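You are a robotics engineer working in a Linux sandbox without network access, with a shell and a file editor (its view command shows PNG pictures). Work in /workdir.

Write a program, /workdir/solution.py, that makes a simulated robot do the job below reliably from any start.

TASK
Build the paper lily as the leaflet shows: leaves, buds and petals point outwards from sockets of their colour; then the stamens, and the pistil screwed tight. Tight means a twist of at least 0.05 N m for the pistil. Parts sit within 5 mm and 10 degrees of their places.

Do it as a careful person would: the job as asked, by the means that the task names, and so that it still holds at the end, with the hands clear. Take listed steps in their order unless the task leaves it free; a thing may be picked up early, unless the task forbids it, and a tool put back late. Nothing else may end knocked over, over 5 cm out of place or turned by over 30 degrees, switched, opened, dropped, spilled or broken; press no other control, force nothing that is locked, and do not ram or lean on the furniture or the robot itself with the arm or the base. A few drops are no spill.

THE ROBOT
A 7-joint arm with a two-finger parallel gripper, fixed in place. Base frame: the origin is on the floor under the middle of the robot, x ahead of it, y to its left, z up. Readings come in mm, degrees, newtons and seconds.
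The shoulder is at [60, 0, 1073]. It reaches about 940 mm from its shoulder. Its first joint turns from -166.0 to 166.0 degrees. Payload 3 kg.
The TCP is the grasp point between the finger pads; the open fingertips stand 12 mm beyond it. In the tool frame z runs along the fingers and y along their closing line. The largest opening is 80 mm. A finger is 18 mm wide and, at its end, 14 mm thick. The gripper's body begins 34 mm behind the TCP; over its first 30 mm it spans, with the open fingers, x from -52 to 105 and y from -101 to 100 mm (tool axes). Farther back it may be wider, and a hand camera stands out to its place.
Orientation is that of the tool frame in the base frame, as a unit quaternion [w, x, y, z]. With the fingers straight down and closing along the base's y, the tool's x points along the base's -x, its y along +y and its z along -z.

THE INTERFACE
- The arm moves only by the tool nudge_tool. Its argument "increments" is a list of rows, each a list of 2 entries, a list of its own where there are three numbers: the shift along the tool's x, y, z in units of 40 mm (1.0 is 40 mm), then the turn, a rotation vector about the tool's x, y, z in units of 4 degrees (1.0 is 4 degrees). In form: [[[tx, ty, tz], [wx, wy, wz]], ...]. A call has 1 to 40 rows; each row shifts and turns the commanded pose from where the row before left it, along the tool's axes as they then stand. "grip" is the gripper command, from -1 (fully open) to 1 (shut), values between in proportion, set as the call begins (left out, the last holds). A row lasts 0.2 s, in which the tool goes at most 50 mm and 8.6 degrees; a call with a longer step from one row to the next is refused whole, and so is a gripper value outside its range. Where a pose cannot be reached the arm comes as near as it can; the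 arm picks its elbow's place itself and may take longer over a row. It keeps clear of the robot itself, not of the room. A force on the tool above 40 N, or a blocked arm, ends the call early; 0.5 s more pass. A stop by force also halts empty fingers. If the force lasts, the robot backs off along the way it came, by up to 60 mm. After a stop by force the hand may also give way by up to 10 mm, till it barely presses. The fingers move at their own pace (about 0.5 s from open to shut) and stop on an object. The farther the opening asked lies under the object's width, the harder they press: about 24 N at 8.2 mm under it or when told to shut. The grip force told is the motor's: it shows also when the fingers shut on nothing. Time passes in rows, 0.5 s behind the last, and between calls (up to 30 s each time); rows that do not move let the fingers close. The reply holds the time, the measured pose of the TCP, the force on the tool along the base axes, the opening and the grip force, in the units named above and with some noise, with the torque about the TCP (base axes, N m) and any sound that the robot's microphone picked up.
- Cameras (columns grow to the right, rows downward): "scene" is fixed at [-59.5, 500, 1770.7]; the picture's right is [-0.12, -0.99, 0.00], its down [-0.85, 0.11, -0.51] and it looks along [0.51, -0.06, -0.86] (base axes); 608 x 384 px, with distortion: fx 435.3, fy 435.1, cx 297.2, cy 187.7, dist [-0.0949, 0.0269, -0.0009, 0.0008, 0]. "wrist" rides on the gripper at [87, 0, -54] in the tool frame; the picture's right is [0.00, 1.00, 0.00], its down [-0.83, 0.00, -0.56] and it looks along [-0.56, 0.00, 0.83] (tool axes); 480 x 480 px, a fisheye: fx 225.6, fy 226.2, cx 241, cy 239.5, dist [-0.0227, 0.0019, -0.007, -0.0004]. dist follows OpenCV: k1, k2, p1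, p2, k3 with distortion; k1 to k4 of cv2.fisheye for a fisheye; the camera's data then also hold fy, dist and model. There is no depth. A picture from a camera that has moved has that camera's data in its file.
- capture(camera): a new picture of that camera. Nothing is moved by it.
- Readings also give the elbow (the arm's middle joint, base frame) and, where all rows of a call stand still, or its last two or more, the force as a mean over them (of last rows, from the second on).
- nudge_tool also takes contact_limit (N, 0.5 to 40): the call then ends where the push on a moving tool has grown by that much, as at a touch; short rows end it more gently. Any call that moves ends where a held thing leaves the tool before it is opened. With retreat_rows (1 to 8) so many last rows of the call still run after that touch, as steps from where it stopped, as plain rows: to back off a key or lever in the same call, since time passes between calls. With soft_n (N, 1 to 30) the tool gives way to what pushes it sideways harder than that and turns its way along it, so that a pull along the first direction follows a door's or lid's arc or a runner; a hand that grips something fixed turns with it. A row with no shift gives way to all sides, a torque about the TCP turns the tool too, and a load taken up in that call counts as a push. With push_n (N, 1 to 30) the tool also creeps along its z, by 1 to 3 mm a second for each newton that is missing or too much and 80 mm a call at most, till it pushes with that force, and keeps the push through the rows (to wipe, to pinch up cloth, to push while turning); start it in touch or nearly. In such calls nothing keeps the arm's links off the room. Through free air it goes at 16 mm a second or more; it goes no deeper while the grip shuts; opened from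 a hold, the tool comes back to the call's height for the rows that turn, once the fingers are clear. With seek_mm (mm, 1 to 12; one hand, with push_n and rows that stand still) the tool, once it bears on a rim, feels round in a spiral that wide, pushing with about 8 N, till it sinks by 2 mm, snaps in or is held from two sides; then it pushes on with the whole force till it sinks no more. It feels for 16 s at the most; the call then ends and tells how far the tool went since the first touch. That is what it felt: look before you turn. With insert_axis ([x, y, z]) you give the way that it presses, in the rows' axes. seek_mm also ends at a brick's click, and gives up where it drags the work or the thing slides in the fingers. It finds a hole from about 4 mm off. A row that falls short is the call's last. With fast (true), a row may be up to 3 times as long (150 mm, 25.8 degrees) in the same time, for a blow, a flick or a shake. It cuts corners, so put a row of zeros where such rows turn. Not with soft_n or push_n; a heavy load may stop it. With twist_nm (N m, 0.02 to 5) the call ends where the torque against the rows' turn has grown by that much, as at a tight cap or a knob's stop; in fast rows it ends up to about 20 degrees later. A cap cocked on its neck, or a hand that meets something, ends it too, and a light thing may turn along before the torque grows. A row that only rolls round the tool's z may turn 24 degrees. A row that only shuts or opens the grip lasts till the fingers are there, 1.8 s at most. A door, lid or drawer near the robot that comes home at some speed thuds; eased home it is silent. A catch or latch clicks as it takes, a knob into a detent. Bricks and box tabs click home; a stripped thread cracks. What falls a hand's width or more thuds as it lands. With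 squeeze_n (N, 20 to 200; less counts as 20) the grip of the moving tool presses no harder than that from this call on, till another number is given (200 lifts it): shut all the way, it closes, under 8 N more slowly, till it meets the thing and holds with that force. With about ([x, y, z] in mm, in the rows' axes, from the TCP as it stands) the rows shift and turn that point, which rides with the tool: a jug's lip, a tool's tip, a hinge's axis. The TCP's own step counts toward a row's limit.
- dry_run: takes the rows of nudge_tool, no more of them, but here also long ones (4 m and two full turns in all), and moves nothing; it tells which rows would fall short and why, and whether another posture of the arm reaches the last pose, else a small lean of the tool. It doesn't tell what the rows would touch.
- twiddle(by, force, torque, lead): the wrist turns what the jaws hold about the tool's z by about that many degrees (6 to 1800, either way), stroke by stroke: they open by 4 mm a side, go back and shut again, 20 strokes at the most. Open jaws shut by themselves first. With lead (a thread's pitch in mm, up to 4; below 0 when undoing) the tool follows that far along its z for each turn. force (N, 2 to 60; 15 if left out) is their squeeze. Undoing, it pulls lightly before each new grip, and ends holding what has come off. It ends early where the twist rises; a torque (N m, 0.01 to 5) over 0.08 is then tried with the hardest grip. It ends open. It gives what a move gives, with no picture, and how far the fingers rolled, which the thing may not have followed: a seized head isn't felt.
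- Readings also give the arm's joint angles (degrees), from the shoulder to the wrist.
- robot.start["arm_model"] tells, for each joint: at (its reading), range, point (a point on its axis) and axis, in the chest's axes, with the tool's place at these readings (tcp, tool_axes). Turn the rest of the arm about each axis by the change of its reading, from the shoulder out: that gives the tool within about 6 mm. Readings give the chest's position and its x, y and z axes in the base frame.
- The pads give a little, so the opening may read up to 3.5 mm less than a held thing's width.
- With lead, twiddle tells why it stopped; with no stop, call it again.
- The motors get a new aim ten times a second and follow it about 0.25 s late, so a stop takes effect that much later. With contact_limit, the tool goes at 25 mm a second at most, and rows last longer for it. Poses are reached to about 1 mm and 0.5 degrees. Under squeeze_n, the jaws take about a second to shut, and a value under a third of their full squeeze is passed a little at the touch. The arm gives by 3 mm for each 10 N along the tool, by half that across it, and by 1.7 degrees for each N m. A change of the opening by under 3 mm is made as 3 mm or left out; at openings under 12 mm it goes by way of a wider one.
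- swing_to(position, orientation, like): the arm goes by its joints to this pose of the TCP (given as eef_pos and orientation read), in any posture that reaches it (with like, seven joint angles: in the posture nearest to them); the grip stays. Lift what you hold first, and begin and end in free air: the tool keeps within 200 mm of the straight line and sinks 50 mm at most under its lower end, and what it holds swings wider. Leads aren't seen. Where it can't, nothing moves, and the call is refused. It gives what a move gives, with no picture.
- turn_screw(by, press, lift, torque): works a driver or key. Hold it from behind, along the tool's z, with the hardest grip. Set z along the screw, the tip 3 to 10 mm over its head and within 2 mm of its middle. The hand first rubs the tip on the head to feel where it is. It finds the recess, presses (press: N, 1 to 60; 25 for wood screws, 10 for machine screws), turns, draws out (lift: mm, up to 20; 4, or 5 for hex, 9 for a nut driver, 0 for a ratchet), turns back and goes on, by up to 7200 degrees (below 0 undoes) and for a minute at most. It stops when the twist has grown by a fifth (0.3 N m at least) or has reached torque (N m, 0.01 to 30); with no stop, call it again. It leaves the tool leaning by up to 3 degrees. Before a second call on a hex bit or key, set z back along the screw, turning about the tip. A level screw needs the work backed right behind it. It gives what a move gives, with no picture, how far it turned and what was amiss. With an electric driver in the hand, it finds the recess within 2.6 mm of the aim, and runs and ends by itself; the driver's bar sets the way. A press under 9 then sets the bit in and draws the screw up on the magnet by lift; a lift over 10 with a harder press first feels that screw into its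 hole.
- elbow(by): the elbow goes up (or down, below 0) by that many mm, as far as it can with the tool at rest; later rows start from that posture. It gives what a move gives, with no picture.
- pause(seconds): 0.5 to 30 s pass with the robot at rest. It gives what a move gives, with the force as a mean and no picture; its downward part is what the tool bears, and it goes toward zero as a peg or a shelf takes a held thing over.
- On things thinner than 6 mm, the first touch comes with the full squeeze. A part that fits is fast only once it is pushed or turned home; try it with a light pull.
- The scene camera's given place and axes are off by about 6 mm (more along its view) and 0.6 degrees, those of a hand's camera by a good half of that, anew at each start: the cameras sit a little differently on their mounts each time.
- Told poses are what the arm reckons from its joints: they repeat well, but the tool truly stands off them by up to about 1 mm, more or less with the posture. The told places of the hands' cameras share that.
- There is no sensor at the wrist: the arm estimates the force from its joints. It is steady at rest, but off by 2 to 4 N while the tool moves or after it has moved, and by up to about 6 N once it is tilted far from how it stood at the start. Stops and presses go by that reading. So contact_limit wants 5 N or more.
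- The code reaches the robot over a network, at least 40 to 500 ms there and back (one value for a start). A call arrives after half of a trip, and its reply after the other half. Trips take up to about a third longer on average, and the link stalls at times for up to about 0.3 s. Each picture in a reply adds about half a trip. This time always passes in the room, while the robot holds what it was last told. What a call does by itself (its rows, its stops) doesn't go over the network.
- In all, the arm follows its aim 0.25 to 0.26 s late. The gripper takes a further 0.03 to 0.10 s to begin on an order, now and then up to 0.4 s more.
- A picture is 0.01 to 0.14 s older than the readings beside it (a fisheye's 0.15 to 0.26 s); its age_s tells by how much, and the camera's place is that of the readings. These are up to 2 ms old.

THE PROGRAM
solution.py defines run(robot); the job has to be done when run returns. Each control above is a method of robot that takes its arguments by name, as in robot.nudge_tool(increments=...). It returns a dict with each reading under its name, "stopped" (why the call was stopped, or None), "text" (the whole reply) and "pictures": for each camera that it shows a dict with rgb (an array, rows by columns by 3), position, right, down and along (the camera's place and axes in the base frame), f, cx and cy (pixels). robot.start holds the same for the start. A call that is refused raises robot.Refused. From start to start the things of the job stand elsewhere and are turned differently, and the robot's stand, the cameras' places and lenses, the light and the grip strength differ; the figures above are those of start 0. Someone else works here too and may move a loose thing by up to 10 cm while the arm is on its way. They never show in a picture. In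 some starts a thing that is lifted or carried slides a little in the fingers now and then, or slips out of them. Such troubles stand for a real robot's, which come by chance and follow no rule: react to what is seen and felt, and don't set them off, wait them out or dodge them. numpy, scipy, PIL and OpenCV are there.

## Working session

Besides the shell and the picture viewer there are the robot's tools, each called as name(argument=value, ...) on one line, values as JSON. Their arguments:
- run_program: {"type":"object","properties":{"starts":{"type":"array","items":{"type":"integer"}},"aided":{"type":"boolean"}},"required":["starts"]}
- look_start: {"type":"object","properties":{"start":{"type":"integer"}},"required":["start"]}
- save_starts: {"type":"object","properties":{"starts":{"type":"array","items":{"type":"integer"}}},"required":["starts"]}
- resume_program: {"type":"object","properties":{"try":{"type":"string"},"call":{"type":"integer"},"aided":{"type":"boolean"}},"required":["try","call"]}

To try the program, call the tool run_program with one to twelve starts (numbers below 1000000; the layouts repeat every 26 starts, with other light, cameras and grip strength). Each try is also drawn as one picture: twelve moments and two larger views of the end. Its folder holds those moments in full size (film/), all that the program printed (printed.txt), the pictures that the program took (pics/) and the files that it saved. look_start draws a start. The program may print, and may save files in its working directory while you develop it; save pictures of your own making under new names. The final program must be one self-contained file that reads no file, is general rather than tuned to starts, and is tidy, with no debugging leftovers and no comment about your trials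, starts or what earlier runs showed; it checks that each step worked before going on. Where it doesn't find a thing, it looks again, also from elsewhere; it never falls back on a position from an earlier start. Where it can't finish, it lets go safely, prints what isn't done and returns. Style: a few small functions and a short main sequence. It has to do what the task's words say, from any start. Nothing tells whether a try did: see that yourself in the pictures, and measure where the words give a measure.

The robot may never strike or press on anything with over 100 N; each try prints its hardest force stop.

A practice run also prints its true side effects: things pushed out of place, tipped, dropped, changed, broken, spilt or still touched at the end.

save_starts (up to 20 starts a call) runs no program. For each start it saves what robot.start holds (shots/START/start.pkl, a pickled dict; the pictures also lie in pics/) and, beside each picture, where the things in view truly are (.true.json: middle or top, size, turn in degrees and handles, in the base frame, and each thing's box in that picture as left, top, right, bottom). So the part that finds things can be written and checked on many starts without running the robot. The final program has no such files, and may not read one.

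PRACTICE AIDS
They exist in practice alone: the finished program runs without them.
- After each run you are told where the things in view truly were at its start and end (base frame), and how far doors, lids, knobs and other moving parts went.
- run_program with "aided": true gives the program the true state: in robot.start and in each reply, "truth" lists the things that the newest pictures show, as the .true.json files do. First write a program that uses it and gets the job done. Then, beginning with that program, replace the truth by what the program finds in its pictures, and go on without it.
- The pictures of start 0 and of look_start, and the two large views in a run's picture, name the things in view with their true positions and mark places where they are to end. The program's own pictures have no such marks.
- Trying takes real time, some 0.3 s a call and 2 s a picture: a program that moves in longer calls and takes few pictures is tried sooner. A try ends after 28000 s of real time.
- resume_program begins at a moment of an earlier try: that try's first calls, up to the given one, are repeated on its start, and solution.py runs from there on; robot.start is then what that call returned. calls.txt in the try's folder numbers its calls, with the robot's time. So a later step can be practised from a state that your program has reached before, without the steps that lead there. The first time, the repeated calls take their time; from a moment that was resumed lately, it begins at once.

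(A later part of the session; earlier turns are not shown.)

```bash
cd /workdir && cat src/p2_vision.py
```

```text
# ---------------------------------------------------------------- pictures

# Typical values of log(blue / green) and log(red / green) under white light.
HUES = {"table": [(0.11, -0.13), (0.0, -0.13)], "white": [(0, 0), (-0.08, 0.04)],
        "wood": [(-0.2, 0.05), (-0.22, 0.16), (-0.38, 0.2)], "yellow": [(-0.5, 0.03), (-0.7, 0.1)],
        "green": [(-0.55, -0.4), (-0.3, -0.3)], "lime": [(-0.38, -0.13), (-0.22, -0.12)],
        "pink": [(0.11, 0.11), (0.18, 0.35), (0, 0.25)], "red": [(0.22, 0.7), (0, 0.6)],
        "orange": [(-0.42, 0.45), (-0.25, 0.35)]}
# How far each hue speaks for a colour.
COLOURS = {"table": {"table": 1}, "wood": {"wood": 1}, "stone": {"white": 1}, "crimson": {"red": 1},
           "orange": {"orange": 1, "pink": 0.8, "red": 0.6, "wood": 0.3}, "green": {"green": 1, "lime": 0.8}, "lime": {"lime": 1, "green": 0.9, "yellow": 0.4},
           "yellow": {"yellow": 1, "lime": 0.4}, "pink": {"pink": 1, "white": 0.5},
           "red": {"red": 1, "pink": 0.6, "white": 0.35}, "blush": {"pink": 1, "red": -2}}


@lru_cache
def palette(colour):
    """How much each chroma looks like a colour, as a table."""
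    chromas = np.moveaxis(np.mgrid[-64:64, -64:64], 0, -1) / 50
    nearness = {name: sum(np.exp(-((chromas - hue) ** 2).sum(-1) / 0.007) for hue in hues)
                for name, hues in HUES.items()}
    likeness = sum(share * nearness[name] for name, share in COLOURS[colour].items()) / sum(nearness.values())
    return likeness.astype(np.float32)


def lookup(layer, pixels):
    flat = np.float32(pixels).reshape(-1, pixels.shape[-2], 2)
    return cv2.remap(layer, flat, None, cv2.INTER_LINEAR).reshape(pixels.shape[:-1] + layer.shape[2:])


class Camera:
    """The fisheye on the wrist."""

    def __init__(self, picture, tool):
        self.focus, self.centre = np.array([[picture["f"], picture["fy"]], [picture["cx"], picture["cy"]]])
        self.lens = [*picture["dist"][::-1], 1]
        told = shift(picture["position"])
        told[:3, :3] = Rotation.from_matrix(np.c_[picture["right"], picture["down"], picture["along"]]).as_matrix()
        self.mount = inverse(tool) @ told
        white = np.median(picture["rgb"][420:460, 200:280], axis=(0, 1))  # the gripper's body
        self.gain = np.float32(white[1] / white)
        rows, columns = np.indices(picture["rgb"].shape[:2])
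        self.open = np.float32(np.hypot(columns - self.centre[0], rows - self.centre[1]) < self.focus[0])

    def pixels(self, points):
        """Where points in the camera's frame show."""
        across = np.hypot(points[..., 0], points[..., 1]) + 1e-9
        angle = np.minimum(np.arctan2(across, points[..., 2]), 1.5)
        return points[..., :2] * (angle * np.polyval(self.lens, angle ** 2) / across)[..., None] * self.focus + self.centre

    def outline(self, shape, pose):
        """Points on the borders between a shape's colours: their places on it, normals and colours."""
        pixels = self.pixels(apply(pose, shape.corners))
        fine = (pixels - pixels.min(0) + 4) * 3
        drawing = np.zeros(np.int32(fine.max(0)[::-1] + 13), np.uint8)
        sides, first = [], 0
        for index, piece in enumerate(shape.pieces):
            hull = first + cv2.convexHull(np.float32(fine[first:first + len(piece)]), returnPoints=False)[:, 0]
            cv2.fillConvexPoly(drawing, np.int32(fine[hull] * 16), int(shape.groups[index]), 8, 4)
            sides.append(np.c_[hull, np.roll(hull, -1), np.full(len(hull), index)])
            first += len(piece)
        starts, ends, owners = np.vstack(sides).T
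        runs = fine[ends] - fine[starts]
        lengths = np.linalg.norm(runs, axis=1) + 1e-9
        marks = np.arange(1, lengths.sum(), 5)
        side = np.searchsorted(np.cumsum(lengths), marks)
        share = (1 - (np.cumsum(lengths)[side] - marks) / lengths[side])[:, None]
        normals = runs[side, ::-1] * (1, -1) / lengths[side, None]
        probes = np.int32(fine[starts[side]] + runs[side] * share + np.multiply.outer([-3, -1, 2, 6], normals) + 0.5)
        inside = drawing[probes[..., 1], probes[..., 0]] == shape.groups[owners[side]]
        keep = inside[0] & inside[1] & ~inside[2] & ~inside[3]
        points = shape.corners[starts[side]] * (1 - share) + shape.corners[ends[side]] * share
        return points[keep], normals[keep], shape.colours[owners[side]][keep]


class View:
    """A picture with the pose of the tool that took it."""

    def __init__(self, camera, rgb, tool, opening):
        self.camera, self.tool, self.opening = camera, tool, opening
        image = rgb * camera.gain
        self.image = np.where(rgb > 250, np.maximum(image, image[..., 1:2]), image)
        logs = np.log(cv2.GaussianBlur(self.image, (0, 0), 0.7) + 12)
        self.chroma = np.uint8(np.clip((logs[..., [2, 0]] - logs[..., 1:2]) * 50 + 64.5, 0, 127))
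        self.layers = {"dark": np.clip((160 - self.image.mean(-1)) / 120, 0, 1)}
        self.unexplained = camera.open.copy()

    @cached_property
    def visible(self):
        mask = self.camera.open.copy()
        self.blot(mask, screen(self.opening), self.tool)
        return mask

    def pose(self, mount=None):
        return self.tool @ (self.camera.mount if mount is None else mount)

    def pixels(self, points):
        return self.camera.pixels(apply(inverse(self.pose()), points))

    def blot(self, mask, pieces, pose):
        """Clears what these pieces cover in a mask."""
        for piece in pieces:
            hull = cv2.convexHull(np.int32(self.pixels(apply(pose, piece)) + 0.5))
            cv2.fillConvexPoly(mask, hull, 0)
            cv2.polylines(mask, [hull], True, 0, 2)

    def behind(self, things, height=0):
        """This view without what some things cover, as far as they lie above a height."""
        view = copy(self)
        view.visible = self.visible.copy()
        for thing in things:
            pieces = [piece for piece in thing.shape.pieces if apply(thing.pose, piece)[:, 2].mean() > height]
            view.blot(view.visible, pieces, thing.pose)
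        return view

    def layer(self, colour):
        if colour not in self.layers:
            self.layers[colour] = palette(colour)[self.chroma[..., 0], self.chroma[..., 1]]
        return self.layers[colour]

    def edges(self, shape, pose, reach):
        """For points on a shape's outline, the edge within reach: points, normals, edge pixels and weights."""
        points, normals, colours = self.camera.outline(shape, pose)
        pixels = self.camera.pixels(apply(pose, points))
        seen = self.camera.open if shape.name == "pads" else self.visible
        keep = lookup(seen, np.r_[pixels, [[0, 0]]])[:-1] > 0.99
        points, normals, colours, pixels = points[keep], normals[keep], colours[keep], pixels[keep]
        if not len(points):
            return points, normals, pixels, np.zeros(0)
        steps = np.arange(-reach - 2.5, reach + 2.6, 0.5)
        lines = pixels[:, None] + normals[:, None] * steps[:, None]
        image, likeness = lookup(self.image, lines), np.zeros(lines.shape[:2])
        for colour in set(colours):
            likeness[colours == colour] = lookup(self.layer(colour), lines[colours == colour])
        slope = np.linalg.norm(image[:, 6:-4] - image[:, 4:-6], axis=2)
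        drop = np.clip((likeness[:, :-10] + likeness[:, 2:-8] - likeness[:, 8:-2] - likeness[:, 10:]) / 1.2, 0.02, 1)
        merit = slope * drop * np.exp(-0.5 * (steps[5:-5] / reach) ** 2)
        rows, best = np.arange(len(points)), merit.argmax(1)
        for _ in range(2):
            best = np.clip(best, 1, slope.shape[1] - 2)
            before, top, after = (slope[rows, best + step] for step in (-1, 0, 1))
            offset = steps[5:-5][best] + np.clip((before - after) / np.minimum(before - 2 * top + after, -1e-6) / 4, -1, 1)
            best = best + np.argmax([before, top, after], 0) - 1
        return points, normals, pixels + normals * offset[:, None], np.clip(merit.max(1) / 10, 0, 1)


# ---------------------------------------------------------------- fitting shapes to pictures

def align(scene, doubt, reaches):
    """Finds the unknowns with which the outlines lie on the edges, and the share of outline that does.

    scene(unknowns) lists (view, shape, pose in the camera); doubt tells how far each unknown may be from 0.
    """
    unknowns = np.zeros(len(doubt))
    for reach in reaches:
        found = [view.edges(shape, pose, reach) for view, shape, pose in scene(unknowns)]
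        sure = np.concatenate([weights for *_, weights in found])
        share = np.concatenate([np.full(len(weights), 25 / max(len(weights), 25)) for *_, weights in found])

        def misses(values):
            return np.concatenate([((view.camera.pixels(apply(pose, points)) - targets) * normals).sum(1)
                                   for (view, _, pose), (points, normals, targets, _) in zip(scene(values), found)])

        miss = misses(unknowns)
        slopes = np.transpose([misses(unknowns + step) - miss for step in np.diag(doubt) / 1000]) * 1000
        change, noise = np.zeros(len(doubt)), 0.25 * reach
        for _ in range(4):
            weighted = slopes.T * sure * share / (noise ** 2 + (miss + slopes @ change) ** 2)
            change = -np.linalg.solve(weighted @ slopes + np.eye(len(doubt)), weighted @ miss + unknowns / doubt)
        unknowns = unknowns + change * doubt
    return unknowns, (sure / (1 + misses(unknowns) ** 4)).sum() / max(len(sure), 30)


def refine(shape, pose, views, doubt=(6, 10), reaches=(6, 4, 3, 2, 1.5), frame=np.eye(4)):
    """The pose near a given one that fits the views best, and how well it does."""
    def scene(twist):
        return [(view, shape, inverse(view.pose()) @ frame @ twisted(pose, twist)) for view in views]
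    twist, quality = align(scene, np.repeat(doubt, 6 // len(doubt)), reaches)
    return twisted(pose, twist), quality


def track(shape, pose, views, doubt, frame=np.eye(4)):
    """The fit close to a known pose, unless one farther off is clearly better."""
    near = refine(shape, pose, views, doubt, (5, 3, 2, 1.5), frame)
    far = refine(shape, pose, views, np.multiply(doubt, 6), (16, 12, 8, 5, 3, 2, 1.5), frame)
    return far if far[1] > max(near[1] + 0.08, 0.4) else near


def calibrate(camera, views, stand=None):
    """Finds how the camera really sits, from the pads and, if given, from the stand."""
    mount = camera.mount

    def scene(unknowns):
        moved = twisted(mount, unknowns[:6])
        seen = [(view, pads(view.opening), inverse(moved)) for view in views[:3]]
        return seen + [(view, STAND, inverse(view.pose(moved)) @ twisted(stand.pose, unknowns[6:]))
                       for view in views if stand]
    reaches = (5, 3, 2, 1.5, 1.5) if stand else (16, 12, 8, 5, 3, 2, 1.5)
    unknowns, _ = align(scene, np.r_[4, 4, 4, 0.4, 0.4, 0.4, 4, 4, 1, 0.2, 0.2, 5], reaches)
    camera.mount = twisted(mount, unknowns[:6])
    if stand:
        stand.pose = twisted(stand.pose, unknowns[6:])


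def agreement(shape, poses, views):
    """For many poses, the share of a shape that shows in its own colours, less the share that does not."""
    points, normals, colours = shape.probes
    total = 0
    for view in views:
        local = inverse(view.pose()) @ poses
        spots = points @ local[:, :3, :3].transpose(0, 2, 1) + local[:, None, :3, 3]
        pixels = view.camera.pixels(spots)
        facing = abs(np.einsum("pnd,pd->pn", normals @ local[:, :3, :3].transpose(0, 2, 1), spots[:, 0]))
        area = facing / np.linalg.norm(spots[:, :1], axis=2) * lookup(view.visible, pixels)
        for colour in set(colours):
            own = colours == colour
            total += (area[:, own] * (2 * lookup(view.layer(colour), pixels[:, own]) - 0.8)).sum(1)
    return total / len(views)


# What gives each part away: a patch's place on it, colour and size, and the heights at which it may be.
MARKS = {RED: ((50, 0, 22), "crimson", 12, (12, 24, 40)), PINK: ((50, 0, 18), "blush", 12, (12, 24, 40)),
         LEAF: ((54, 0, 18), "green", 12, (12, 24, 40)), BUD: ((55, 0, 24), "yellow", 8, (9, 20, 32, 45)),
         PISTIL: ((0, 0, 60), "lime", 3, (8, 17, 60, 70)), STAMENS: ((0, 0, 9), "lime", 3, (9, 18))}


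def search(shape, spot, views):
    """The best pose of a part whose mark lies about a spot, in any attitude, and how well it fits."""
    random, from_mark = np.random.default_rng(0), shift(np.negative(MARKS[shape][0]))
    attitudes = list(product(range(0, 360, 15), (-15, 15), range(0, 360, 30)))
    poses = np.tile(shift(spot), (len(attitudes), 1, 1))
    poses[:, :3, :3] = Rotation.from_euler("ZYX", attitudes, degrees=True).as_matrix()
    poses = poses[np.argsort(-agreement(shape, poses @ from_mark, views))[:40]]
    for size in np.geomspace(1, 0.2, 9):
        trials = np.repeat(poses, 12, 0)
        noise = random.normal(size=(len(trials), 6)) * size * (np.arange(len(trials)) % 12 > 0)[:, None]
        trials[:, :3, :3] = Rotation.from_rotvec(noise[:, 3:] * 0.2).as_matrix() @ trials[:, :3, :3]
        trials[:, :3, 3] += noise[:, :3] * 4
        scores = agreement(shape, trials @ from_mark, views).reshape(-1, 12)
        poses = trials.reshape(-1, 12, 4, 4)[np.arange(len(scores)), scores.argmax(1)]
    starts = []
    for pose in poses[np.argsort(-scores.max(1))]:
        if len(starts) < 5 and all(apart(pose, other)[1] > 20 for other in starts):
            starts.append(pose)
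    if shape in (STAMENS, PISTIL):
        starts += [shift(spot) @ turn(Z, yaw) for yaw in (0, 20, 40)]
    poses, qualities = zip(*(refine(shape, pose @ from_mark, views, reaches=(4, 3, 2, 1.5)) for pose in starts))
    best = np.argmax(qualities + agreement(shape, np.array(poses), views))
    return poses[best], qualities[best]


# ---------------------------------------------------------------- the table from above

CELL = 4
FLOOR_PLAN = np.moveaxis(np.mgrid[-200:1150:CELL, -450:1100:CELL, 0:1][..., 0], 0, -1).astype(float)


def plan_view(views, height, *colours):
    """Maps of how much the views agree on each colour at a height above the table."""
    totals, weights = 0, 1e-12
    for view in views:
        points = apply(inverse(view.pose()), FLOOR_PLAN + (TABLE + height) * Z)
        pixels = view.camera.pixels(points)
        weight = lookup(view.visible, pixels) / (points ** 2).sum(-1) ** 1.5
        totals = totals + weight * [lookup(view.layer(colour) * view.unexplained, pixels) for colour in colours]
        weights = weights + weight
    return totals / weights


def cell_of(points):
    cells = np.int32((points - FLOOR_PLAN[0, 0])[..., :2] / CELL + 0.5)
    return tuple(np.clip(cells, 0, np.subtract(FLOOR_PLAN.shape[:2], 1)).T)


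def footprint(points, margin):
    """The cells under the hull of some points, widened by a margin."""
    cells = np.zeros(FLOOR_PLAN.shape[:2], np.uint8)
    cv2.fillConvexPoly(cells, cv2.convexHull(np.int32((points - FLOOR_PLAN[0, 0])[:, 1::-1] / CELL + 0.5)), 1)
    if margin < 0:
        return ndimage.distance_transform_edt(cells) * CELL > -margin
    return ndimage.distance_transform_edt(1 - cells) * CELL <= margin


def peak(values):
    return np.unravel_index(values.argmax(), values.shape)


def scan(shape, contrast, yaws):
    """The flat pose in which a shape's rim has most contrast inside and least outside."""
    best, centre = [], np.array([70, 70])
    for yaw in yaws:
        corners = apply(turn(Z, yaw), shape.corners) + FLOOR_PLAN[tuple(centre)]
        inner, body, outer = (1.0 * footprint(corners, margin)[:141, :141] for margin in (-16, 0, 16))
        scores = cv2.filter2D(contrast, -1, 2 * body - inner - outer, borderType=cv2.BORDER_CONSTANT)
        best.append((scores.max(), yaw, peak(scores)))
    _, yaw, cell = max(best)
    return shift(FLOOR_PLAN[cell] + TABLE * Z) @ turn(Z, yaw)


def nearest(views, spot, count=4):
    """The views that show a spot best."""
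    def remoteness(view):
        hidden = 1 - lookup(view.visible, view.pixels(spot + box((-25, -25, 0), (25, 25, 0)))).mean()
        return np.linalg.norm(view.pose()[:3, 3] - spot) + 500 * hidden
    return sorted(views, key=remoteness)[:count]


def find_furniture(views):
    """The table top as a map, the leaflet and the boards."""
    table, white = plan_view(views, 0, "table", "stone")
    labels, _ = ndimage.label(ndimage.binary_opening(table > 0.6, iterations=3))
    top = footprint(FLOOR_PLAN[labels == np.bincount(labels[labels > 0]).argmax()], 0)
    leaflet, boards = Thing(LEAFLET, scan(LEAFLET, (white - table) * top, range(0, 180, 3))), []
    table, wood = plan_view(views, 10, "table", "wood")
    for _ in range(2):
        pose = scan(BOARD, (wood - table) * top, range(0, 180, 3))
        boards.append(Thing(BOARD, refine(BOARD, pose, nearest(views, pose[:3, 3]), (4, 4, 0.1, 0.01, 0.01, 2))[0]))
        wood[footprint(boards[-1].skin, 0)] = 0
    return top, leaflet, boards


def find_stand(flower, views, area):
    """The pose of the stand, with all that is mounted on it, and how well it fits."""
    table, wood = plan_view(views, 22, "table", "wood")
    pose = scan(STAND, (1 - 2 * table - wood) * area, [0])
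    close = nearest(views, pose[:3, 3])
    fits = [refine(flower, pose @ turn(Z, yaw), close, (4, 4, 1, 0.1, 0.1, 15)) for yaw in range(0, 360, 30)]
    return max(fits, key=lambda fit: fit[1])


def find_holders(views, board):
    """The empty wooden sockets on a board, by their dark holes."""
    dark = plan_view(views, 20, "dark")[0]
    contrast = (dark - ndimage.median_filter(dark, 7)) * footprint(board.skin, -14)
    peaks = (contrast == ndimage.maximum_filter(contrast, 7)) & (contrast > 0.22)
    fits = [refine(HOLDER, placed(board.pose, spot + (TABLE + 24.1) * Z), nearest(views, spot + TABLE * Z),
                   (3, 3, 0.5, 0.01, 0.01, 0.01), (3, 2, 1.5)) for spot in FLOOR_PLAN[peaks]]
    return [Thing(HOLDER, pose) for pose, quality in fits if quality > 0.24]


def find_parts(shape, count, views, area):
    """Up to so many loose parts of one shape within an area of the map."""
    _, colour, size, heights = MARKS[shape]
    votes = np.array([ndimage.gaussian_filter(plan_view(views, height, colour)[0] * area, size / CELL)
                      for height in heights])
    fits = []
    for _ in range(count + 4):
        level, *cell = peak(votes)
        if votes[level][tuple(cell)] < 0.08 or sum(quality > 0.75 for _, quality in fits) == count:
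            break
        spot = FLOOR_PLAN[tuple(cell)] + (TABLE + heights[level]) * Z
        pose, quality = search(shape, spot, nearest(views, spot))
        votes[:, footprint(spot[None], 2 * size + 8)] = 0
        if quality > 0.4 and all(np.linalg.norm(apply(pose - other, shape.middle)) > 15 for other, _ in fits):
            fits.append((pose, quality))
            votes[:, footprint(apply(pose, shape.corners), 8)] = 0
    parts = [Thing(shape, pose) for pose, _ in sorted(fits, key=lambda fit: -fit[1])[:count]]
    for view, part in product(views, parts):
        view.blot(view.unexplained, shape.pieces, part.pose)
    return parts
```

```bash
cd /workdir && cat src/p3_arm.py src/p4_plan.py
```

```text
# ---------------------------------------------------------------- the arm

class Joints:
    """The arm's kinematics, to tell beforehand what it can reach and how it gets there."""

    def __init__(self, start):
        model, chest = start["arm_model"], np.array(start["chest position"])
        self.zero = np.array(model["at"])
        self.low, self.high = np.array(model["range"], float).T
        self.low[3] = 28  # the elbow never locks straight
        self.points = model["point"] + chest
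        self.axes = np.array([unit(axis) for axis in model["axis"]])
        self.tool = shift(model["tcp"] + chest)
        self.tool[:3, :3] = np.transpose(model["tool_axes"])

    def forward(self, angles):
        """Tool poses, joint positions and joint axes for rows of joint angles."""
        poses = np.tile(np.eye(4), (len(angles), 1, 1))
        points, axes = [], []
        for point, axis, angle in zip(self.points, self.axes, np.radians(angles - self.zero).T):
            points.append(poses[:, :3, :3] @ point + poses[:, :3, 3])
            axes.append(poses[:, :3, :3] @ axis)
            cross, angle = np.cross(np.eye(3), axis), angle[:, None, None]
            spin = np.eye(3) + np.sin(angle) * cross + (1 - np.cos(angle)) * cross @ cross
            poses[:, :3, :3] = poses[:, :3, :3] @ spin
            poses[:, :3, 3] = points[-1] - poses[:, :3, :3] @ point
        return poses @ self.tool, np.stack(points, 1), np.stack(axes, 1)

    def solve(self, goal, near=None, margin=2):
        """Joint angles for a tool pose, close to the given ones if any and a margin off their limits, or None."""
        if stretch(goal) > 720:
            return None
        side = azimuth(goal[:3, 3] - SHOULDER)
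        seeds = [[side, 25, 0, 100, wrist, 60, roll] for wrist in (-50, 0, 50) for roll in (-170, -45, 80)]
        angles = np.array(seeds if near is None else [near], float)
        free = np.ones(angles.shape)
        for step in range(45):
            poses, points, axes = self.forward(angles)
            spin = Rotation.from_matrix(goal[:3, :3] @ poses[:, :3, :3].transpose(0, 2, 1))
            error = np.hstack([(goal[:3, 3] - poses[:, :3, 3]) / 300, spin.as_rotvec()])[..., None]
            good = np.linalg.norm(error, axis=(1, 2)) < 0.003
            if good.any() and (step >= 20 or near is not None):
                angles = angles[good]
                return angles[np.argmin(abs(angles[:, 2]) + 0.3 * abs(angles[:, 4]) + 0.1 * abs(angles[:, 6] + 45))]
            slopes = np.concatenate([np.cross(axes, poses[:, None, :3, 3] - points) / 300, axes], 2) * free[..., None]
            back = slopes @ np.linalg.inv(slopes.transpose(0, 2, 1) @ slopes + 1e-3 * np.eye(6))
            relax = -np.radians(angles * np.eye(7)[2])[..., None] * (0.2 if step < 15 and near is None else 0)
            change = np.degrees(back @ (error - slopes.transpose(0, 2, 1) @ relax) + relax)[..., 0]
            wanted = angles + change / np.maximum(1, abs(change).max(1, keepdims=True) / 25)
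            angles = np.clip(wanted, self.low + margin, self.high - margin)
            free = np.where(angles == wanted, 1, 0.2)
        return None


def stretch(tool):
    """The least distance from the shoulder to the wrist for a tool pose; the arm spans 719 mm."""
    shoulder = apply(inverse(tool), SHOULDER) + 210 * Z
    return np.hypot(np.hypot(*shoulder[:2]) - 88, shoulder[2])


class Arm:
    """The robot's controls in terms of poses."""
    STILL = [[0, 0, 0], [0, 0, 0]]

    def __init__(self, robot):
        self.robot, self.reading = robot, robot.start
        self.joints = Joints(robot.start)
        self.camera = Camera(robot.start["pictures"]["wrist"], self.pose)
        self.aim = self.pose
        self.held = None  # a part, with its pose in the tool frame
        self.grasp = None  # that pose as it was measured after the part last moved in the fingers

    @property
    def pose(self):
        pose = shift(self.reading["eef_pos"])
        pose[:3, :3] = Rotation.from_quat(np.roll(self.reading["orientation"], -1)).as_matrix()
        return pose

    @property
    def angles(self):
        return np.array(self.reading["joint angles"])

    @property
    def opening(self):
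        return self.reading["opening"]

    def call(self, control, **arguments):
        try:
            self.reading = getattr(self.robot, control)(**arguments)
        except self.robot.Refused as refusal:
            raise Trouble(str(refusal)) from None
        if self.reading["stopped"]:
            self.aim = self.pose
        if self.held and self.opening < 3:
            raise Trouble(f"the {self.held.shape.name} slipped out of the fingers")
        return self.reading["stopped"]

    def glide(self, *goals, step=45.0, rest=0, **options):
        """Moves the tool along straight lines. Returns why it stopped short, or None."""
        rows = []
        for start, goal in zip((self.aim, *goals), goals):
            twist, (distance, angle) = difference(start, goal), apart(start, goal)
            count = int(max(distance / step, angle / min(8, step))) + 1
            for row in range(count):
                axes = twisted(start, twist * row / count)[:3, :3]
                rows.append([(twist[:3] @ axes / count / 40).tolist(), (twist[3:] @ axes / count / 4).tolist()])
        rows += [self.STILL] * rest
        for first in range(0, len(rows), 40):
            stopped = self.call("nudge_tool", increments=rows[first:first + 40], **options)
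            if stopped and "row's line" in stopped:
                self.aim = twisted(start, twist * (difference(start, self.pose)[:3] @ twist[:3]) / distance ** 2)
            if stopped:
                return stopped
        self.aim = goals[-1]
        return None

    def go(self, *goals, **options):
        """A glide through free air, which has to arrive."""
        if self.glide(*goals, **options):
            raise Trouble(self.reading["stopped"])

    def settle(self, goal, **options):
        """Moves to a pose and takes out most of what the arm falls short by."""
        self.go(goal, step=10, rest=2, **options)
        for _ in range(2):
            error = difference(self.pose, goal)
            if apart(self.pose, goal).max() > 0.55:
                self.aim = twisted(goal, -0.75 * error)
                self.go(goal, rest=2, **options)

    def swing(self, goal, angles):
        orientation = np.roll(Rotation.from_matrix(goal[:3, :3]).as_quat(), 1)
        if self.call("swing_to", position=goal[:3, 3].tolist(), orientation=orientation.tolist(), like=angles.tolist()):
            raise Trouble(self.reading["stopped"])
        self.aim = goal

    def open(self, width):
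        self.call("nudge_tool", increments=[self.STILL] * 2, grip=1 - min(width, 80) / 40)

    def shut(self, force):
        self.call("nudge_tool", increments=[self.STILL] * 2, grip=1, squeeze_n=force)

    def look(self):
        self.call("nudge_tool", increments=[self.STILL])
        return View(self.camera, self.robot.capture(camera="wrist")["pictures"]["wrist"]["rgb"], self.pose, self.opening)


# ---------------------------------------------------------------- grips

@dataclass(eq=False)
class Grip:
    """The tool's pose in a part's frame, the width between the pads, and how poor a choice it is."""
    tool: np.ndarray
    width: float
    cost: float


def collar_grips(shape):
    """Pinches of the collar with a corner of the pads, which leave the blade untouched.

    The shallow ones stay above the rim of a socket that the part stands in.
    """
    sheet = shape.skin[(shape.skin[:, 0] > 2) & (abs(shape.skin[:, :2]).max(1) > 4.4)]
    rolls = [0, 180] + [side * roll for roll in (26, 30, 36, 44, 60, 75, 90, 110) for side in (1, -1)]
    for (roll, shallow), lean, side in product([(0, True)] + [(roll, False) for roll in rolls], range(-48, 49, 6), (0, 180)):
        depth = 10.3 + max(lean / 20, -lean / 10) if shallow else 9.2
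        axes = turn(X, roll) @ turn(Y, lean) @ turn(Z, side) @ turn(X, 180)
        pinched = np.vstack(PEG if 50 < abs(roll) < 130 else PEG[1:]) @ axes[:3, :3]
        middle, width = (pinched.max(0) + pinched.min(0)) / 2, np.ptp(pinched[:, 1])
        outward = 1 if side == 0 else -1
        x, y, z = (sheet @ axes[:3, :3] - middle * Y).T
        blade = np.min(outward * x[(abs(y) > width / 2 - 0.5) & (z + depth < 13.4)], initial=99)
        offset = max(np.clip(lean / 3, 0, 6), 10.4 - blade)
        if offset < 8.6 and depth < 12.3:
            cost = abs(roll) / 10 + 2 * (depth - 9.2) + max(0, offset - 7) + abs(lean) / 40
            yield Grip(axes @ shift(-outward * offset, middle[1], -depth), width, cost)


@lru_cache
def grips(shape):
    down = turn(X, 180)
    if shape is BUD:
        head = shift(52.5, 0, 23.3) @ turn(Y, -17.7)
        found = [Grip(head @ turn(X, spin) @ turn(Y, lean) @ turn(Z, side) @ down @ shift(0, 0, -7 - abs(lean) / 12),
                      17, 3 + abs(lean) / 15 + 3 * (side == 0) + 10 * np.cos(np.radians(spin)) ** 2)
                 for spin, lean, side in product(range(0, 360, 10), range(-45, 46, 15), (0, 180))]
        found += [grip for grip in collar_grips(shape) if abs(grip.tool[1, 1]) > 0.99]
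    elif shape in (STAMENS, PISTIL):
        height, depth, width = (49.7, 8, 46) if shape is STAMENS else (60.6, 6, 15.8)
        found = [Grip(shift(0, 0, height) @ turn(Z, yaw) @ turn(Y, lean) @ down @ shift(0, 0, -depth), width, abs(lean) / 10)
                 for yaw, lean in product(range(30, 390, 60), range(-90, 91, 10))]
    else:
        found = collar_grips(shape)
    return sorted(found, key=lambda grip: grip.cost)


# ---------------------------------------------------------------- room for the hand

ROOM, RELEASE = 14, 5  # how much wider than a part the fingers open to take it and to let it go
HOVER = 30  # how far back along the fingers the hand pauses before a grip and after it
REGRIP = 4  # the cost of putting a part down on the way


@lru_cache
def hand(opening):
    """The hand's blocks as (corners, bounding planes, distance to keep)."""
    blocks = [(corners, 1.0) for corners in fingers(opening)] + [(corners, 3.5) for corners in PALM]
    return [(corners, np.unique(ConvexHull(corners).equations.round(5), axis=0), keep) for corners, keep in blocks]


def slack(tool, opening, cloud, enough=15.0):
    """How much more room than it needs the hand has to the table and to a cloud of points."""
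    blocks = hand(round(opening, 1))
    least = min([enough] + [(corners @ tool[2, :3]).min() + tool[2, 3] - TABLE - keep for corners, _, keep in blocks])
    if least < -1.5:
        return least
    x, y, z = local = tool[:3, :3].T @ (cloud - tool[:3, 3]).T
    for corners, planes, keep in blocks:
        low, high = corners.min(0) - least - keep, corners.max(0) + least + keep
        near = local[:, (z > low[2]) & (z < high[2]) & (x > low[0]) & (x < high[0]) & (y > low[1]) & (y < high[1])]
        if near.size:
            least = min(least, (planes[:, :3] @ near + planes[:, 3:]).max(0).min() - keep)
    return least


def thinned(cloud, grain):
    return cloud[np.unique(np.floor(cloud / grain) @ (1, 1e3, 1e6), return_index=True)[1]]


def forearm_clear(joints, angles, cloud):
    spine = np.linspace(*joints.forward(angles[None])[1][0, [3, 5]], 8)
    high = cloud[cloud[:, 2] > spine[:, 2].min() - 75]
    return spine[:, 2].min() > TABLE + 85 and np.linalg.norm(high[:, None] - spine, axis=2).min(initial=99) > 75


class Site:
    """A pose of a part, and what it costs to take it from there or to put it there with each grip."""

    def __init__(self, shape, pose, cloud, joints, socket=False, cost=0):
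        self.shape, self.pose, self.joints, self.socket, self.cost = shape, pose, joints, socket, cost
        distance = np.linalg.norm(cloud - apply(pose, grips(shape)[0].tool[:3, 3]), axis=1)
        self.far = thinned(cloud[distance < 500], 12)
        self.others = np.vstack([cloud[distance < 50], thinned(cloud[(distance >= 50) & (distance < 300)], 4)])
        self.all = np.vstack([self.others, apply(pose, shape.skin)])
        self.take, self.gap, self.reachable = map(lru_cache(None), (self.take, self.gap, self.reachable))

    def strain(self, grip):
        return max(0, stretch(self.pose @ grip.tool) - 690) / 10

    def reachable(self, grip):
        """Whether the arm can hold the hand there, and the way from above is free."""
        tool = self.pose @ grip.tool
        if any(slack(shift(0, 0, height) @ tool @ shift(0, 0, -back), grip.width, self.others, 0) < -1
               for height, back in product(range(25, 200, 25), (0, HOVER))):
            return False
        angles = self.joints.solve(tool, margin=8)
        return angles is not None and abs(angles[2]) < 50 and forearm_clear(self.joints, angles, self.far)

    def take(self, grip):
        tool = self.pose @ grip.tool
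        if tool[2, 2] > -0.5 or self.strain(grip) > 2.5:
            return np.inf
        room = slack(tool, grip.width + ROOM, self.all, 3)
        if room < 0 or slack(tool, grip.width, self.others, 0) < -0.5 or any(
                slack(tool @ shift(0, 0, -back), grip.width + ROOM, self.all, 0) < 0 for back in (12, HOVER)):
            return np.inf
        return (3 - room) / 2 + self.strain(grip) + 2 * (1 + tool[2, 2])

    def gap(self, grip):
        """How far above its place the part has to be let go, for the hand to fit."""
        most = 1.5 if self.shape in (STAMENS, PISTIL) else 7 if self.socket else 20
        lowest = -0.8 if self.socket else 0

        def fits(height, back=0):
            tool = shift(0, 0, height) @ self.pose @ grip.tool @ shift(0, 0, -back)
            return slack(tool, grip.width + RELEASE, self.others, lowest) >= lowest
        if not (fits(most) and fits(most, 15) and fits(most, HOVER) and fits(most + 12) and fits(most + 35)):
            return np.inf
        low, high = -0.5, most
        while high - low > 0.3:
            low, high = (low, (low + high) / 2) if fits((low + high) / 2) else ((low + high) / 2, high)
        return max(high, 0)

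    def put(self, grip):
        tool = self.pose @ grip.tool
        covers_peg = self.socket and self.shape in (LEAF, PINK, RED) and abs(grip.tool[1, 1]) < 0.7
        if tool[2, 2] > 0.35 or self.strain(grip) > 2 or covers_peg or (self.socket and grip.tool[2, 2] > 0.35):
            return np.inf
        gap = self.gap(grip)
        return self.cost + gap / 4 + 1.5 * max(0, gap - 5) * bool(self.socket) + self.strain(grip)


@dataclass
class Move:
    cost: float = np.inf
    grip: Grip = None
    target: Site = None


def best_move(source, targets, barred=()):
    """The best way to bring a part from one site to any of some others."""
    best = Move()
    for grip in grips(source.shape):
        if grip.cost < best.cost and grip not in barred and grip.cost + source.take(grip) < best.cost:
            for target in targets:
                cost = grip.cost + source.take(grip) + target.put(grip)
                if cost < best.cost and source.reachable(grip) and target.reachable(grip):
                    best = Move(cost, grip, target)
    return best


def first_move(source, seats, stops, barred=()):
    """The first move of the best way to a seat: straight there, or by a stop where the grip is changed."""
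    best = best_move(source, seats, barred)
    for stop in stops:
        if best.cost < REGRIP + 2:
            break
        first = best_move(source, [stop], barred)
        if first.cost + REGRIP < best.cost:
            first.cost += REGRIP + min(best_move(stop, seats).cost, 30)
            best = min(best, first, key=lambda move: move.cost)
    return best
```

```bash
cd /workdir && cat src/p5_scene.py src/p7_job.py dev/tail.py
```

```text
# ---------------------------------------------------------------- what is known of the table

def grounded(shape, pose):
    """A pose raised or lowered till the shape rests on the table."""
    return shift(0, 0, TABLE - apply(pose, shape.corners)[:, 2].min()) @ pose


def gap_in_plan(points, cloud):
    return cKDTree(cloud[:, :2]).query(points[:, :2])[0].min()


class Scene:
    def __init__(self, joints):
        self.joints, self.top, self.stand = joints, None, None
        self.furniture, self.loose, self.mounted = [], [], []

    def things(self, *without):
        every = [self.stand, *self.furniture, *self.loose, *self.mounted]
        return [thing for thing in every if thing and thing not in without]

    def cloud(self, *without):
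        return np.vstack([np.zeros(3)] + [thing.skin for thing in self.things(*without)])

    def missing(self, shape):
        return len(SEATS[shape]) - sum(part.shape is shape for part in self.mounted)

    def spare(self, shape):
        return [part for part in self.loose if part.shape is shape]

    def flower(self):
        """The stand and what is mounted on it, as one shape."""
        groups = [(colour, [apply(inverse(self.stand.pose) @ thing.pose, piece) for piece in pieces])
                  for thing in (self.stand, *self.mounted) for colour, pieces in thing.shape.layers]
        return Shape("flower", *sorted(groups, key=lambda group: np.vstack(group[1])[:, 2].mean()))

    def move_stand(self, pose):
        change = pose @ inverse(self.stand.pose)
        for thing in (self.stand, *self.mounted):
            thing.pose = change @ thing.pose

    def places(self, shape):
        """The free poses on the stand that are meant for a shape."""
        yaws = range(0, 360, 60) if shape in (STAMENS, PISTIL) else [0]
        poses = [self.stand.pose @ seat @ turn(Z, yaw) for seat in SEATS[shape] for yaw in yaws]
        return [pose for pose in poses if all(apart(pose, part.pose)[0] > 7 for part in self.mounted)]

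    def finished(self, shapes):
        """The surface of the parts of some shapes, as they will sit on the stand."""
        return np.vstack([np.zeros(3)] + [apply(self.stand.pose @ seat, shape.skin)
                                          for shape in shapes for seat in SEATS[shape]])

    def sits(self, part):
        """Whether a part is in one of its places."""
        if part.shape in (STAMENS, PISTIL):
            return tilt(part.pose) < 8 and apart(part.pose, self.places(part.shape)[0])[0] < 4.5
        return any((apart(part.pose, pose) < (3.5, 8.5)).all() for pose in self.places(part.shape))

    def source(self, part):
        return Site(part.shape, part.pose, self.cloud(part), self.joints)

    def seats(self, part, shape=None):
        """The sites on the stand that are meant for a part, or for parts of another shape."""
        cloud = self.cloud(part)
        return [Site(part.shape, pose, cloud, self.joints, socket=True) for pose in self.places(shape or part.shape)]

    def spots(self, cloud):
        """A few roomy places on the table, within easy reach and away from the flower."""
        free = self.top & (np.linalg.norm((FLOOR_PLAN - self.stand.pose[:3, 3])[..., :2], axis=-1) > 190)
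        free[cell_of(cloud)] = False
        merit = np.minimum(ndimage.distance_transform_edt(free) * CELL, 90) - 0.3 * np.maximum(
            abs(radius(FLOOR_PLAN) - 560) - 90, 0) - 200 * ~footprint(FLOOR_PLAN[self.top], -90)
        for _ in range(3):
            spot = FLOOR_PLAN[peak(merit)]
            merit[footprint(spot[None], 80)] = -np.inf
            yield spot

    def rests(self, part):
        """Sites on the table for a part: upright, on its tip so that it falls upright, or just as it is."""
        shape, cloud = part.shape, self.cloud(part)
        attitudes = [(turn(Z, -azimuth(part.pose[:3, 0])) @ placed(part.pose, 0 * Z), 6)]
        if shape in RESTING:
            attitudes = [(turn(Y, RESTING[shape]), 1), *attitudes, (turn(Y, 50), 4), (turn(Y, 70), 5)]
        plan = cKDTree(cloud[:, :2])
        for (attitude, cost), spot, yaw in product(attitudes, list(self.spots(cloud)), range(0, 360, 60)):
            pose = grounded(shape, shift(spot) @ turn(Z, yaw) @ attitude @ shift(-shape.middle))
            if plan.query(apply(pose, shape.corners)[:, :2])[0].min() > 12:
                yield Site(shape, pose, cloud, self.joints, cost=cost)

    def stops(self, part):
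        """Sites where a part can be put down for a new grip. A bud stands up only in the socket of a petal."""
        if part.shape is BUD:
            yield from self.seats(part, RED) + self.seats(part, PINK)
        yield from self.rests(part)


# ---------------------------------------------------------------- making room

def clear(arm, scene, taken_up):
    """Sets aside the loose parts that would lie under or close beside what taken_up(shape) stands for."""
    def in_the_way(part):
        if np.linalg.norm(part.middle - scene.stand.pose[:3, 3]) > 280:
            return False
        ghost = thinned(np.vstack([taken_up(part.shape) + 6 * way for way in (X, -X, Y, -Y, -Z)]), 3)
        source = Site(part.shape, part.pose, np.vstack([scene.cloud(part), ghost]), arm.joints)
        return cKDTree(ghost).query(part.skin)[0].min() < 6 or not best_move(source, list(scene.rests(part))).grip
    for _ in range(10):
        part = next(filter(in_the_way, scene.loose), None)
        if part:
            views = inspect(arm, scene, part)
            if in_the_way(part):
                carry(arm, scene, part, views, best_move(scene.source(part), list(scene.rests(part)), part.barred))


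def clear_flower(arm, scene):
    """Makes room for the flower: each part has to be free once those that go on before it are mounted."""
    order = list(SEATS)
    clear(arm, scene, lambda shape: scene.finished(order[:order.index(shape)]))


def handicap(scene, pose):
    """How awkward the leaves' seats are for the arm with the stand in a pose."""
    furniture = np.vstack([thing.skin for thing in scene.furniture])
    if gap_in_plan(apply(pose, STAND.corners), furniture) < 5:
        return np.inf
    cloud, total = np.vstack([furniture, apply(pose, STAND.skin)]), 0
    for seat in SEATS[LEAF]:
        site = Site(LEAF, pose @ seat, cloud, scene.joints, socket=True)
        flat = (grip for grip in grips(LEAF) if grip.cost < 1.5 and site.put(grip) < np.inf and site.reachable(grip))
        total += min((site.strain(grip) for grip in flat), default=10)
    return total


def shift_stand(arm, scene, home):
    """Sets the stand a little nearer and turns it a little, if the arm cannot serve all its sockets otherwise."""
    if handicap(scene, scene.stand.pose) < 10:
        return
    inward = -heading(azimuth(home[:3, 3] - SHOULDER))
    goal = min((shift(turn(Z, side)[:3, :3] @ inward * distance) @ home @ turn(Z, angle)
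                for distance, side, angle in product((20, 42), (0, 40, -40), (0, 13, -13, 26, -26))),
               key=lambda pose: handicap(scene, pose) + apart(home, pose).sum() / 100)
    clear(arm, scene, lambda shape: apply(goal, STAND.skin))
    cloud = thinned(scene.cloud(scene.stand), 6)
    pinches = [turn(Z, yaw) @ shift(0, 1.5, 108.5) @ downward(side) for yaw in (0, 120, 240) for side in (0, 180)]
    pinch = next((pinch for pinch in pinches if all(
        slack(pose @ pinch, 62, cloud) > 5 and within_reach(arm, pose @ pinch, cloud)
        for pose in (scene.stand.pose, goal))), None)
    if pinch is None:
        return
    arm.open(62)
    travel(arm, scene, shift(0, 0, 50) @ scene.stand.pose @ pinch)
    if refine(STAND, scene.stand.pose, [arm.look()], (1.5, 1))[1] < 0.3 or arm.glide(
            scene.stand.pose @ pinch, step=4, contact_limit=8):
        raise Trouble("the stand is not under the fingers")
    arm.shut(40)
    arm.glide(shift(0, 0, 4) @ arm.aim, shift(0, 0, 4) @ goal @ pinch, goal @ pinch, step=2, rest=2)
    scene.move_stand(arm.pose @ inverse(pinch))
    arm.open(62)
    arm.go(shift(0, 0, 50) @ arm.aim, step=10)
    locate_stand(arm, scene)


# ---------------------------------------------------------------- the job

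def mount(arm, scene, shape):
    """Brings one more part of a shape to its seat, by as many moves as it takes."""
    if not scene.spare(shape):
        gather(scene, sweep(arm, scene), True)
    if not scene.spare(shape):
        raise Trouble(f"no {shape.name} is to be seen")
    part = min(scene.spare(shape), key=lambda part: (
        len(part.barred) // 2, np.linalg.norm(part.middle - scene.stand.pose[:3, 3])))
    for _ in range(7):
        views = inspect(arm, scene, part)
        if scene.sits(part):
            scene.loose.remove(part)
            scene.mounted.append(part)
            return
        seats = scene.seats(part)
        carry(arm, scene, part, views, first_move(scene.source(part), seats, scene.stops(part), part.barred), seats)
    raise Trouble(f"the {shape.name} does not get to its seat")


def tighten(arm, scene):
    """Screws the pistil down till the twist rises, and once more to be sure of it."""
    pistil = scene.mounted[-1]
    inspect(arm, scene, pistil)
    cloud = thinned(scene.cloud(), 6)
    tools = (placed(downward(azimuth(pistil.middle - SHOULDER) + swivel), apply(pistil.pose, 67 * Z))
             for swivel in (0, 45, -45, 90, -90, 180))
    tool = next((tool for tool in tools if within_reach(arm, tool, cloud)), None)
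    if tool is None:
        raise Trouble("the pistil is out of reach")
    arm.open(30)
    travel(arm, scene, shift(0, 0, HOVER) @ tool)
    arm.settle(tool, contact_limit=8)
    stops = 0
    for _ in range(6):
        stops = stops + 1 if "torque" in (arm.call("twiddle", by=720, force=15, torque=0.08, lead=1) or "") else 0
        if stops == 2:
            break
    arm.aim = arm.pose
    arm.open(30)
    arm.go(shift(0, 0, HOVER) @ arm.aim, step=10)
    if stops < 2:
        raise Trouble("the pistil does not get tight")


def recover(arm, scene):
    """Gets the hand empty and clear after a step went wrong, and makes sure of the stand."""
    if arm.held and arm.opening < 3:
        arm.held.pose = grounded(arm.held.shape, arm.pose @ arm.held.pose)
        scene.loose.append(arm.held)
        arm.held = None
    arm.glide(shift(0, 0, 30) @ arm.aim, step=10)
    if arm.held:
        rests = scene.rests(Thing(arm.held.shape, downward(0) @ arm.held.pose))
        put(arm, scene, sorted(rests, key=lambda site: site.put(held_grip(arm))))
    if scene.stand:
        locate_stand(arm, scene)


def persist(step, arm, scene, *arguments):
    """Does a step, and starts it anew whenever it goes wrong."""
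    for attempt in range(8):
        try:
            if attempt:
                recover(arm, scene)
            return step(arm, scene, *arguments)
        except Trouble as trouble:
            reason = trouble
    raise reason


def run(robot):
    arm = Arm(robot)
    scene = Scene(arm.joints)
    try:
        persist(survey, arm, scene)
        persist(shift_stand, arm, scene, scene.stand.pose)
        persist(clear_flower, arm, scene)
        for shape in SEATS:
            while scene.missing(shape):
                persist(mount, arm, scene, shape)
        persist(tighten, arm, scene)
    except Trouble as trouble:
        print("Stopped:", trouble)
    arm.glide(shift(0, 0, 60) @ arm.aim)


# ======== development hooks (not part of the final program)
import pickle as _pk, time as _time, traceback as _tb, sys as _sys
_L = open('log.txt', 'w'); _V = []; _F = []; _S = {'n': 0, 'arm': None, 'depth': 0, 'scene': None}; _t0 = _time.process_time()
def _eul(p): return ' '.join('%.1f' % v for v in np.r_[p[:3, 3], Rotation.from_matrix(p[:3, :3]).as_euler('ZYX', degrees=True)])
def _v(a): return ' '.join('%.1f' % v for v in np.ravel(a))
def _log(*a):
    print('c%d' % _S['n'], '  ' * _S['depth'], *a, file=_L, flush=True)
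def _desc(g, sh):
    e = Rotation.from_matrix(((turn(Y, 17.7) if sh is BUD else np.eye(4)) @ g.tool @ turn(X, 180))[:3, :3]).as_euler('XYZ', degrees=True)
    return 'r%.0fl%.0f%s' % (e[0], e[1], 'i' if abs(e[2]) > 90 else 'o')
_call = Arm.call
def _c(self, control, **k):
    _S['n'] += 1; _S['arm'] = self
    r = _call(self, control, **k)
    snd = [l for l in self.reading['text'].split('\n') if 'sound' in l.lower() or 'heard' in l.lower()]
    if snd: _log('SOUND', snd)
    if r or 'squeeze_n' in k or control != 'nudge_tool':
        _log(control, {a: b for a, b in k.items() if a in ('contact_limit', 'squeeze_n', 'by')}, 'op %.1f g%.0f' % (self.opening, self.reading['gripper_force']), 'F', _v(self.reading['contact_force']), (r or '')[:90] if control != 'twiddle' else (r, _v(self.pose[:3, 3]), self.reading['text'][:300]))
    return r
Arm.call = _c
_look = Arm.look
def _l(self):
    v = _look(self); _S['n'] += 1; v.n = len(_V)
    _V.append(dict(rgb=v.rgb, tool=v.tool, opening=v.opening, mount=self.camera.mount, call=_S['n'], angles=self.angles)); return v
Arm.look = _l
_vi = View.__init__
def _i(self, camera, rgb, tool, opening): _vi(self, camera, rgb, tool, opening); self.rgb = rgb
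View.__init__ = _i
_refine = refine
def refine(shape, pose, views, doubt=(6, 10), reaches=(6, 4, 3, 2, 1.5), frame=np.eye(4)):
    p, q = _refine(shape, pose, views, doubt, reaches, frame); who = _sys._getframe(1)
    while who.f_code.co_name.startswith('<'): who = who.f_back
    who = who.f_code.co_name
    if who not in ('search', 'find_holders', 'find_stand', 'find_furniture', 'track'): _fit(who, shape, pose, p, q, views, frame)
    _S['q'] = _S.get('q', [])[-1:] + [q]
    return p, q
def _fit(who, shape, pose, p, q, views, frame, extra=''):
    _log('f%d' % len(_F), who, shape.name, 'v', *[v.n for v in views], 'q %.2f' % q + extra, 'd', _v(difference(pose, p)))
    _F.append((shape.name, frame @ pose, frame @ p, [v.n for v in views], q, who))
_track = track
def track(shape, pose, views, doubt, frame=np.eye(4)):
    p, q = _track(shape, pose, views, doubt, frame)
    _fit(_sys._getframe(1).f_code.co_name, shape, pose, p, q, views, frame, ' (%.2f %.2f)' % tuple(_S['q'])); return p, q
_search = search
def search(shape, spot, views):
    p, q = _search(shape, spot, views); _fit('search', shape, shift(spot), p, q, views, np.eye(4)); return p, q
def _wrap(name, before=None, after=None):
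    f = globals().get(name)
    if f is None: return
    def g(*a, **k):
        if before: _log(name, before(*a, **k))
        _S['depth'] += 1
        try: r = f(*a, **k)
        finally: _S['depth'] -= 1
        if after: _log(name, '->', after(r, *a, **k))
        return r
    globals()[name] = g
_ti = Trouble.__init__
def _tr(self, *a): _ti(self, *a); _log('TROUBLE', *a); _S.setdefault('tr', []).append('c%d %s' % (_S['n'], str(a[0])[:60]))
Trouble.__init__ = _tr
def _site(s): return '%s(%s)' % ('socket' if s.socket else 'table%d' % s.cost, _eul(s.pose))
def _snap(scene):
    if scene.stand: _S.setdefault('scenes', []).append((_S['n'], [(k, t.shape.name, t.pose.copy()) for k in ('furniture', 'loose', 'mounted') for t in getattr(scene, k)] + [('stand', 'stand', scene.stand.pose.copy())], scene.top))
    return ''
_wrap('mount', lambda arm, sc, sh: '=== %s cpu%d' % (sh.name, _time.process_time() - _t0) + _snap(sc), lambda *a: 'MOUNTED')
_wrap('inspect', None, lambda r, arm, sc, p: p.shape.name + ' ' + _eul(p.pose) + ' r%d low %.1f' % (radius(p.middle), p.skin[:, 2].min() - TABLE) + _snap(sc))
_wrap('carry', lambda arm, sc, p, v, m, *a: 'none' if not m.grip else '%.1f %s %s gap %.1f' % (m.cost, _desc(m.grip, p.shape), _site(m.target), m.target.gap(m.grip)))
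_wrap('pick', None, lambda r, arm, sc, p, g, v: 'held-plan ' + _v(difference(inverse(g.tool), arm.held.pose)))
_wrap('insert', lambda arm, sc, s: _site(s) + ' gap %.1f' % s.gap(held_grip(arm)) + _snap(sc))
_wrap('let_go', lambda arm, sc, p: 'off ' + _v(difference(p, arm.pose @ arm.held.pose)))
_wrap('lay', lambda arm, sc, s: _site(s))
for _n in ('recover', 'drag', 'clear', 'shift_stand', 'tighten', 'gather'): _wrap(_n, lambda *a: '')
_wrap('free_way', None, lambda r, *a: _v(r))
_wrap('locate_stand', None, lambda r, arm, sc: _eul(sc.stand.pose))
_wrap('survey', None, lambda r, arm, sc, *a: 'stand %s r%d loose %d' % (_eul(sc.stand.pose), radius(sc.stand.pose[:3, 3]), len(sc.loose)) + _snap(sc))
_si = Scene.__init__
def _s(self, *a): _si(self, *a); _S['scene'] = self
Scene.__init__ = _s
_run = run
def run(robot):
    try: _run(robot)
    except Exception: _log(_tb.format_exc()); print(_tb.format_exc()[-400:])
    sc = _S['scene']; _snap(sc)
    print('mounted', len(sc.mounted), 'calls', _S['n'], 'cpu %d' % (_time.process_time() - _t0), 'troubles', len(_S.get('tr', [])), _S.get('tr', [])[:4])
    _pk.dump(dict(views=_V, fits=_F, scenes=_S['scenes'], start=dict(robot.start)), open('dump.pkl', 'wb'))
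```

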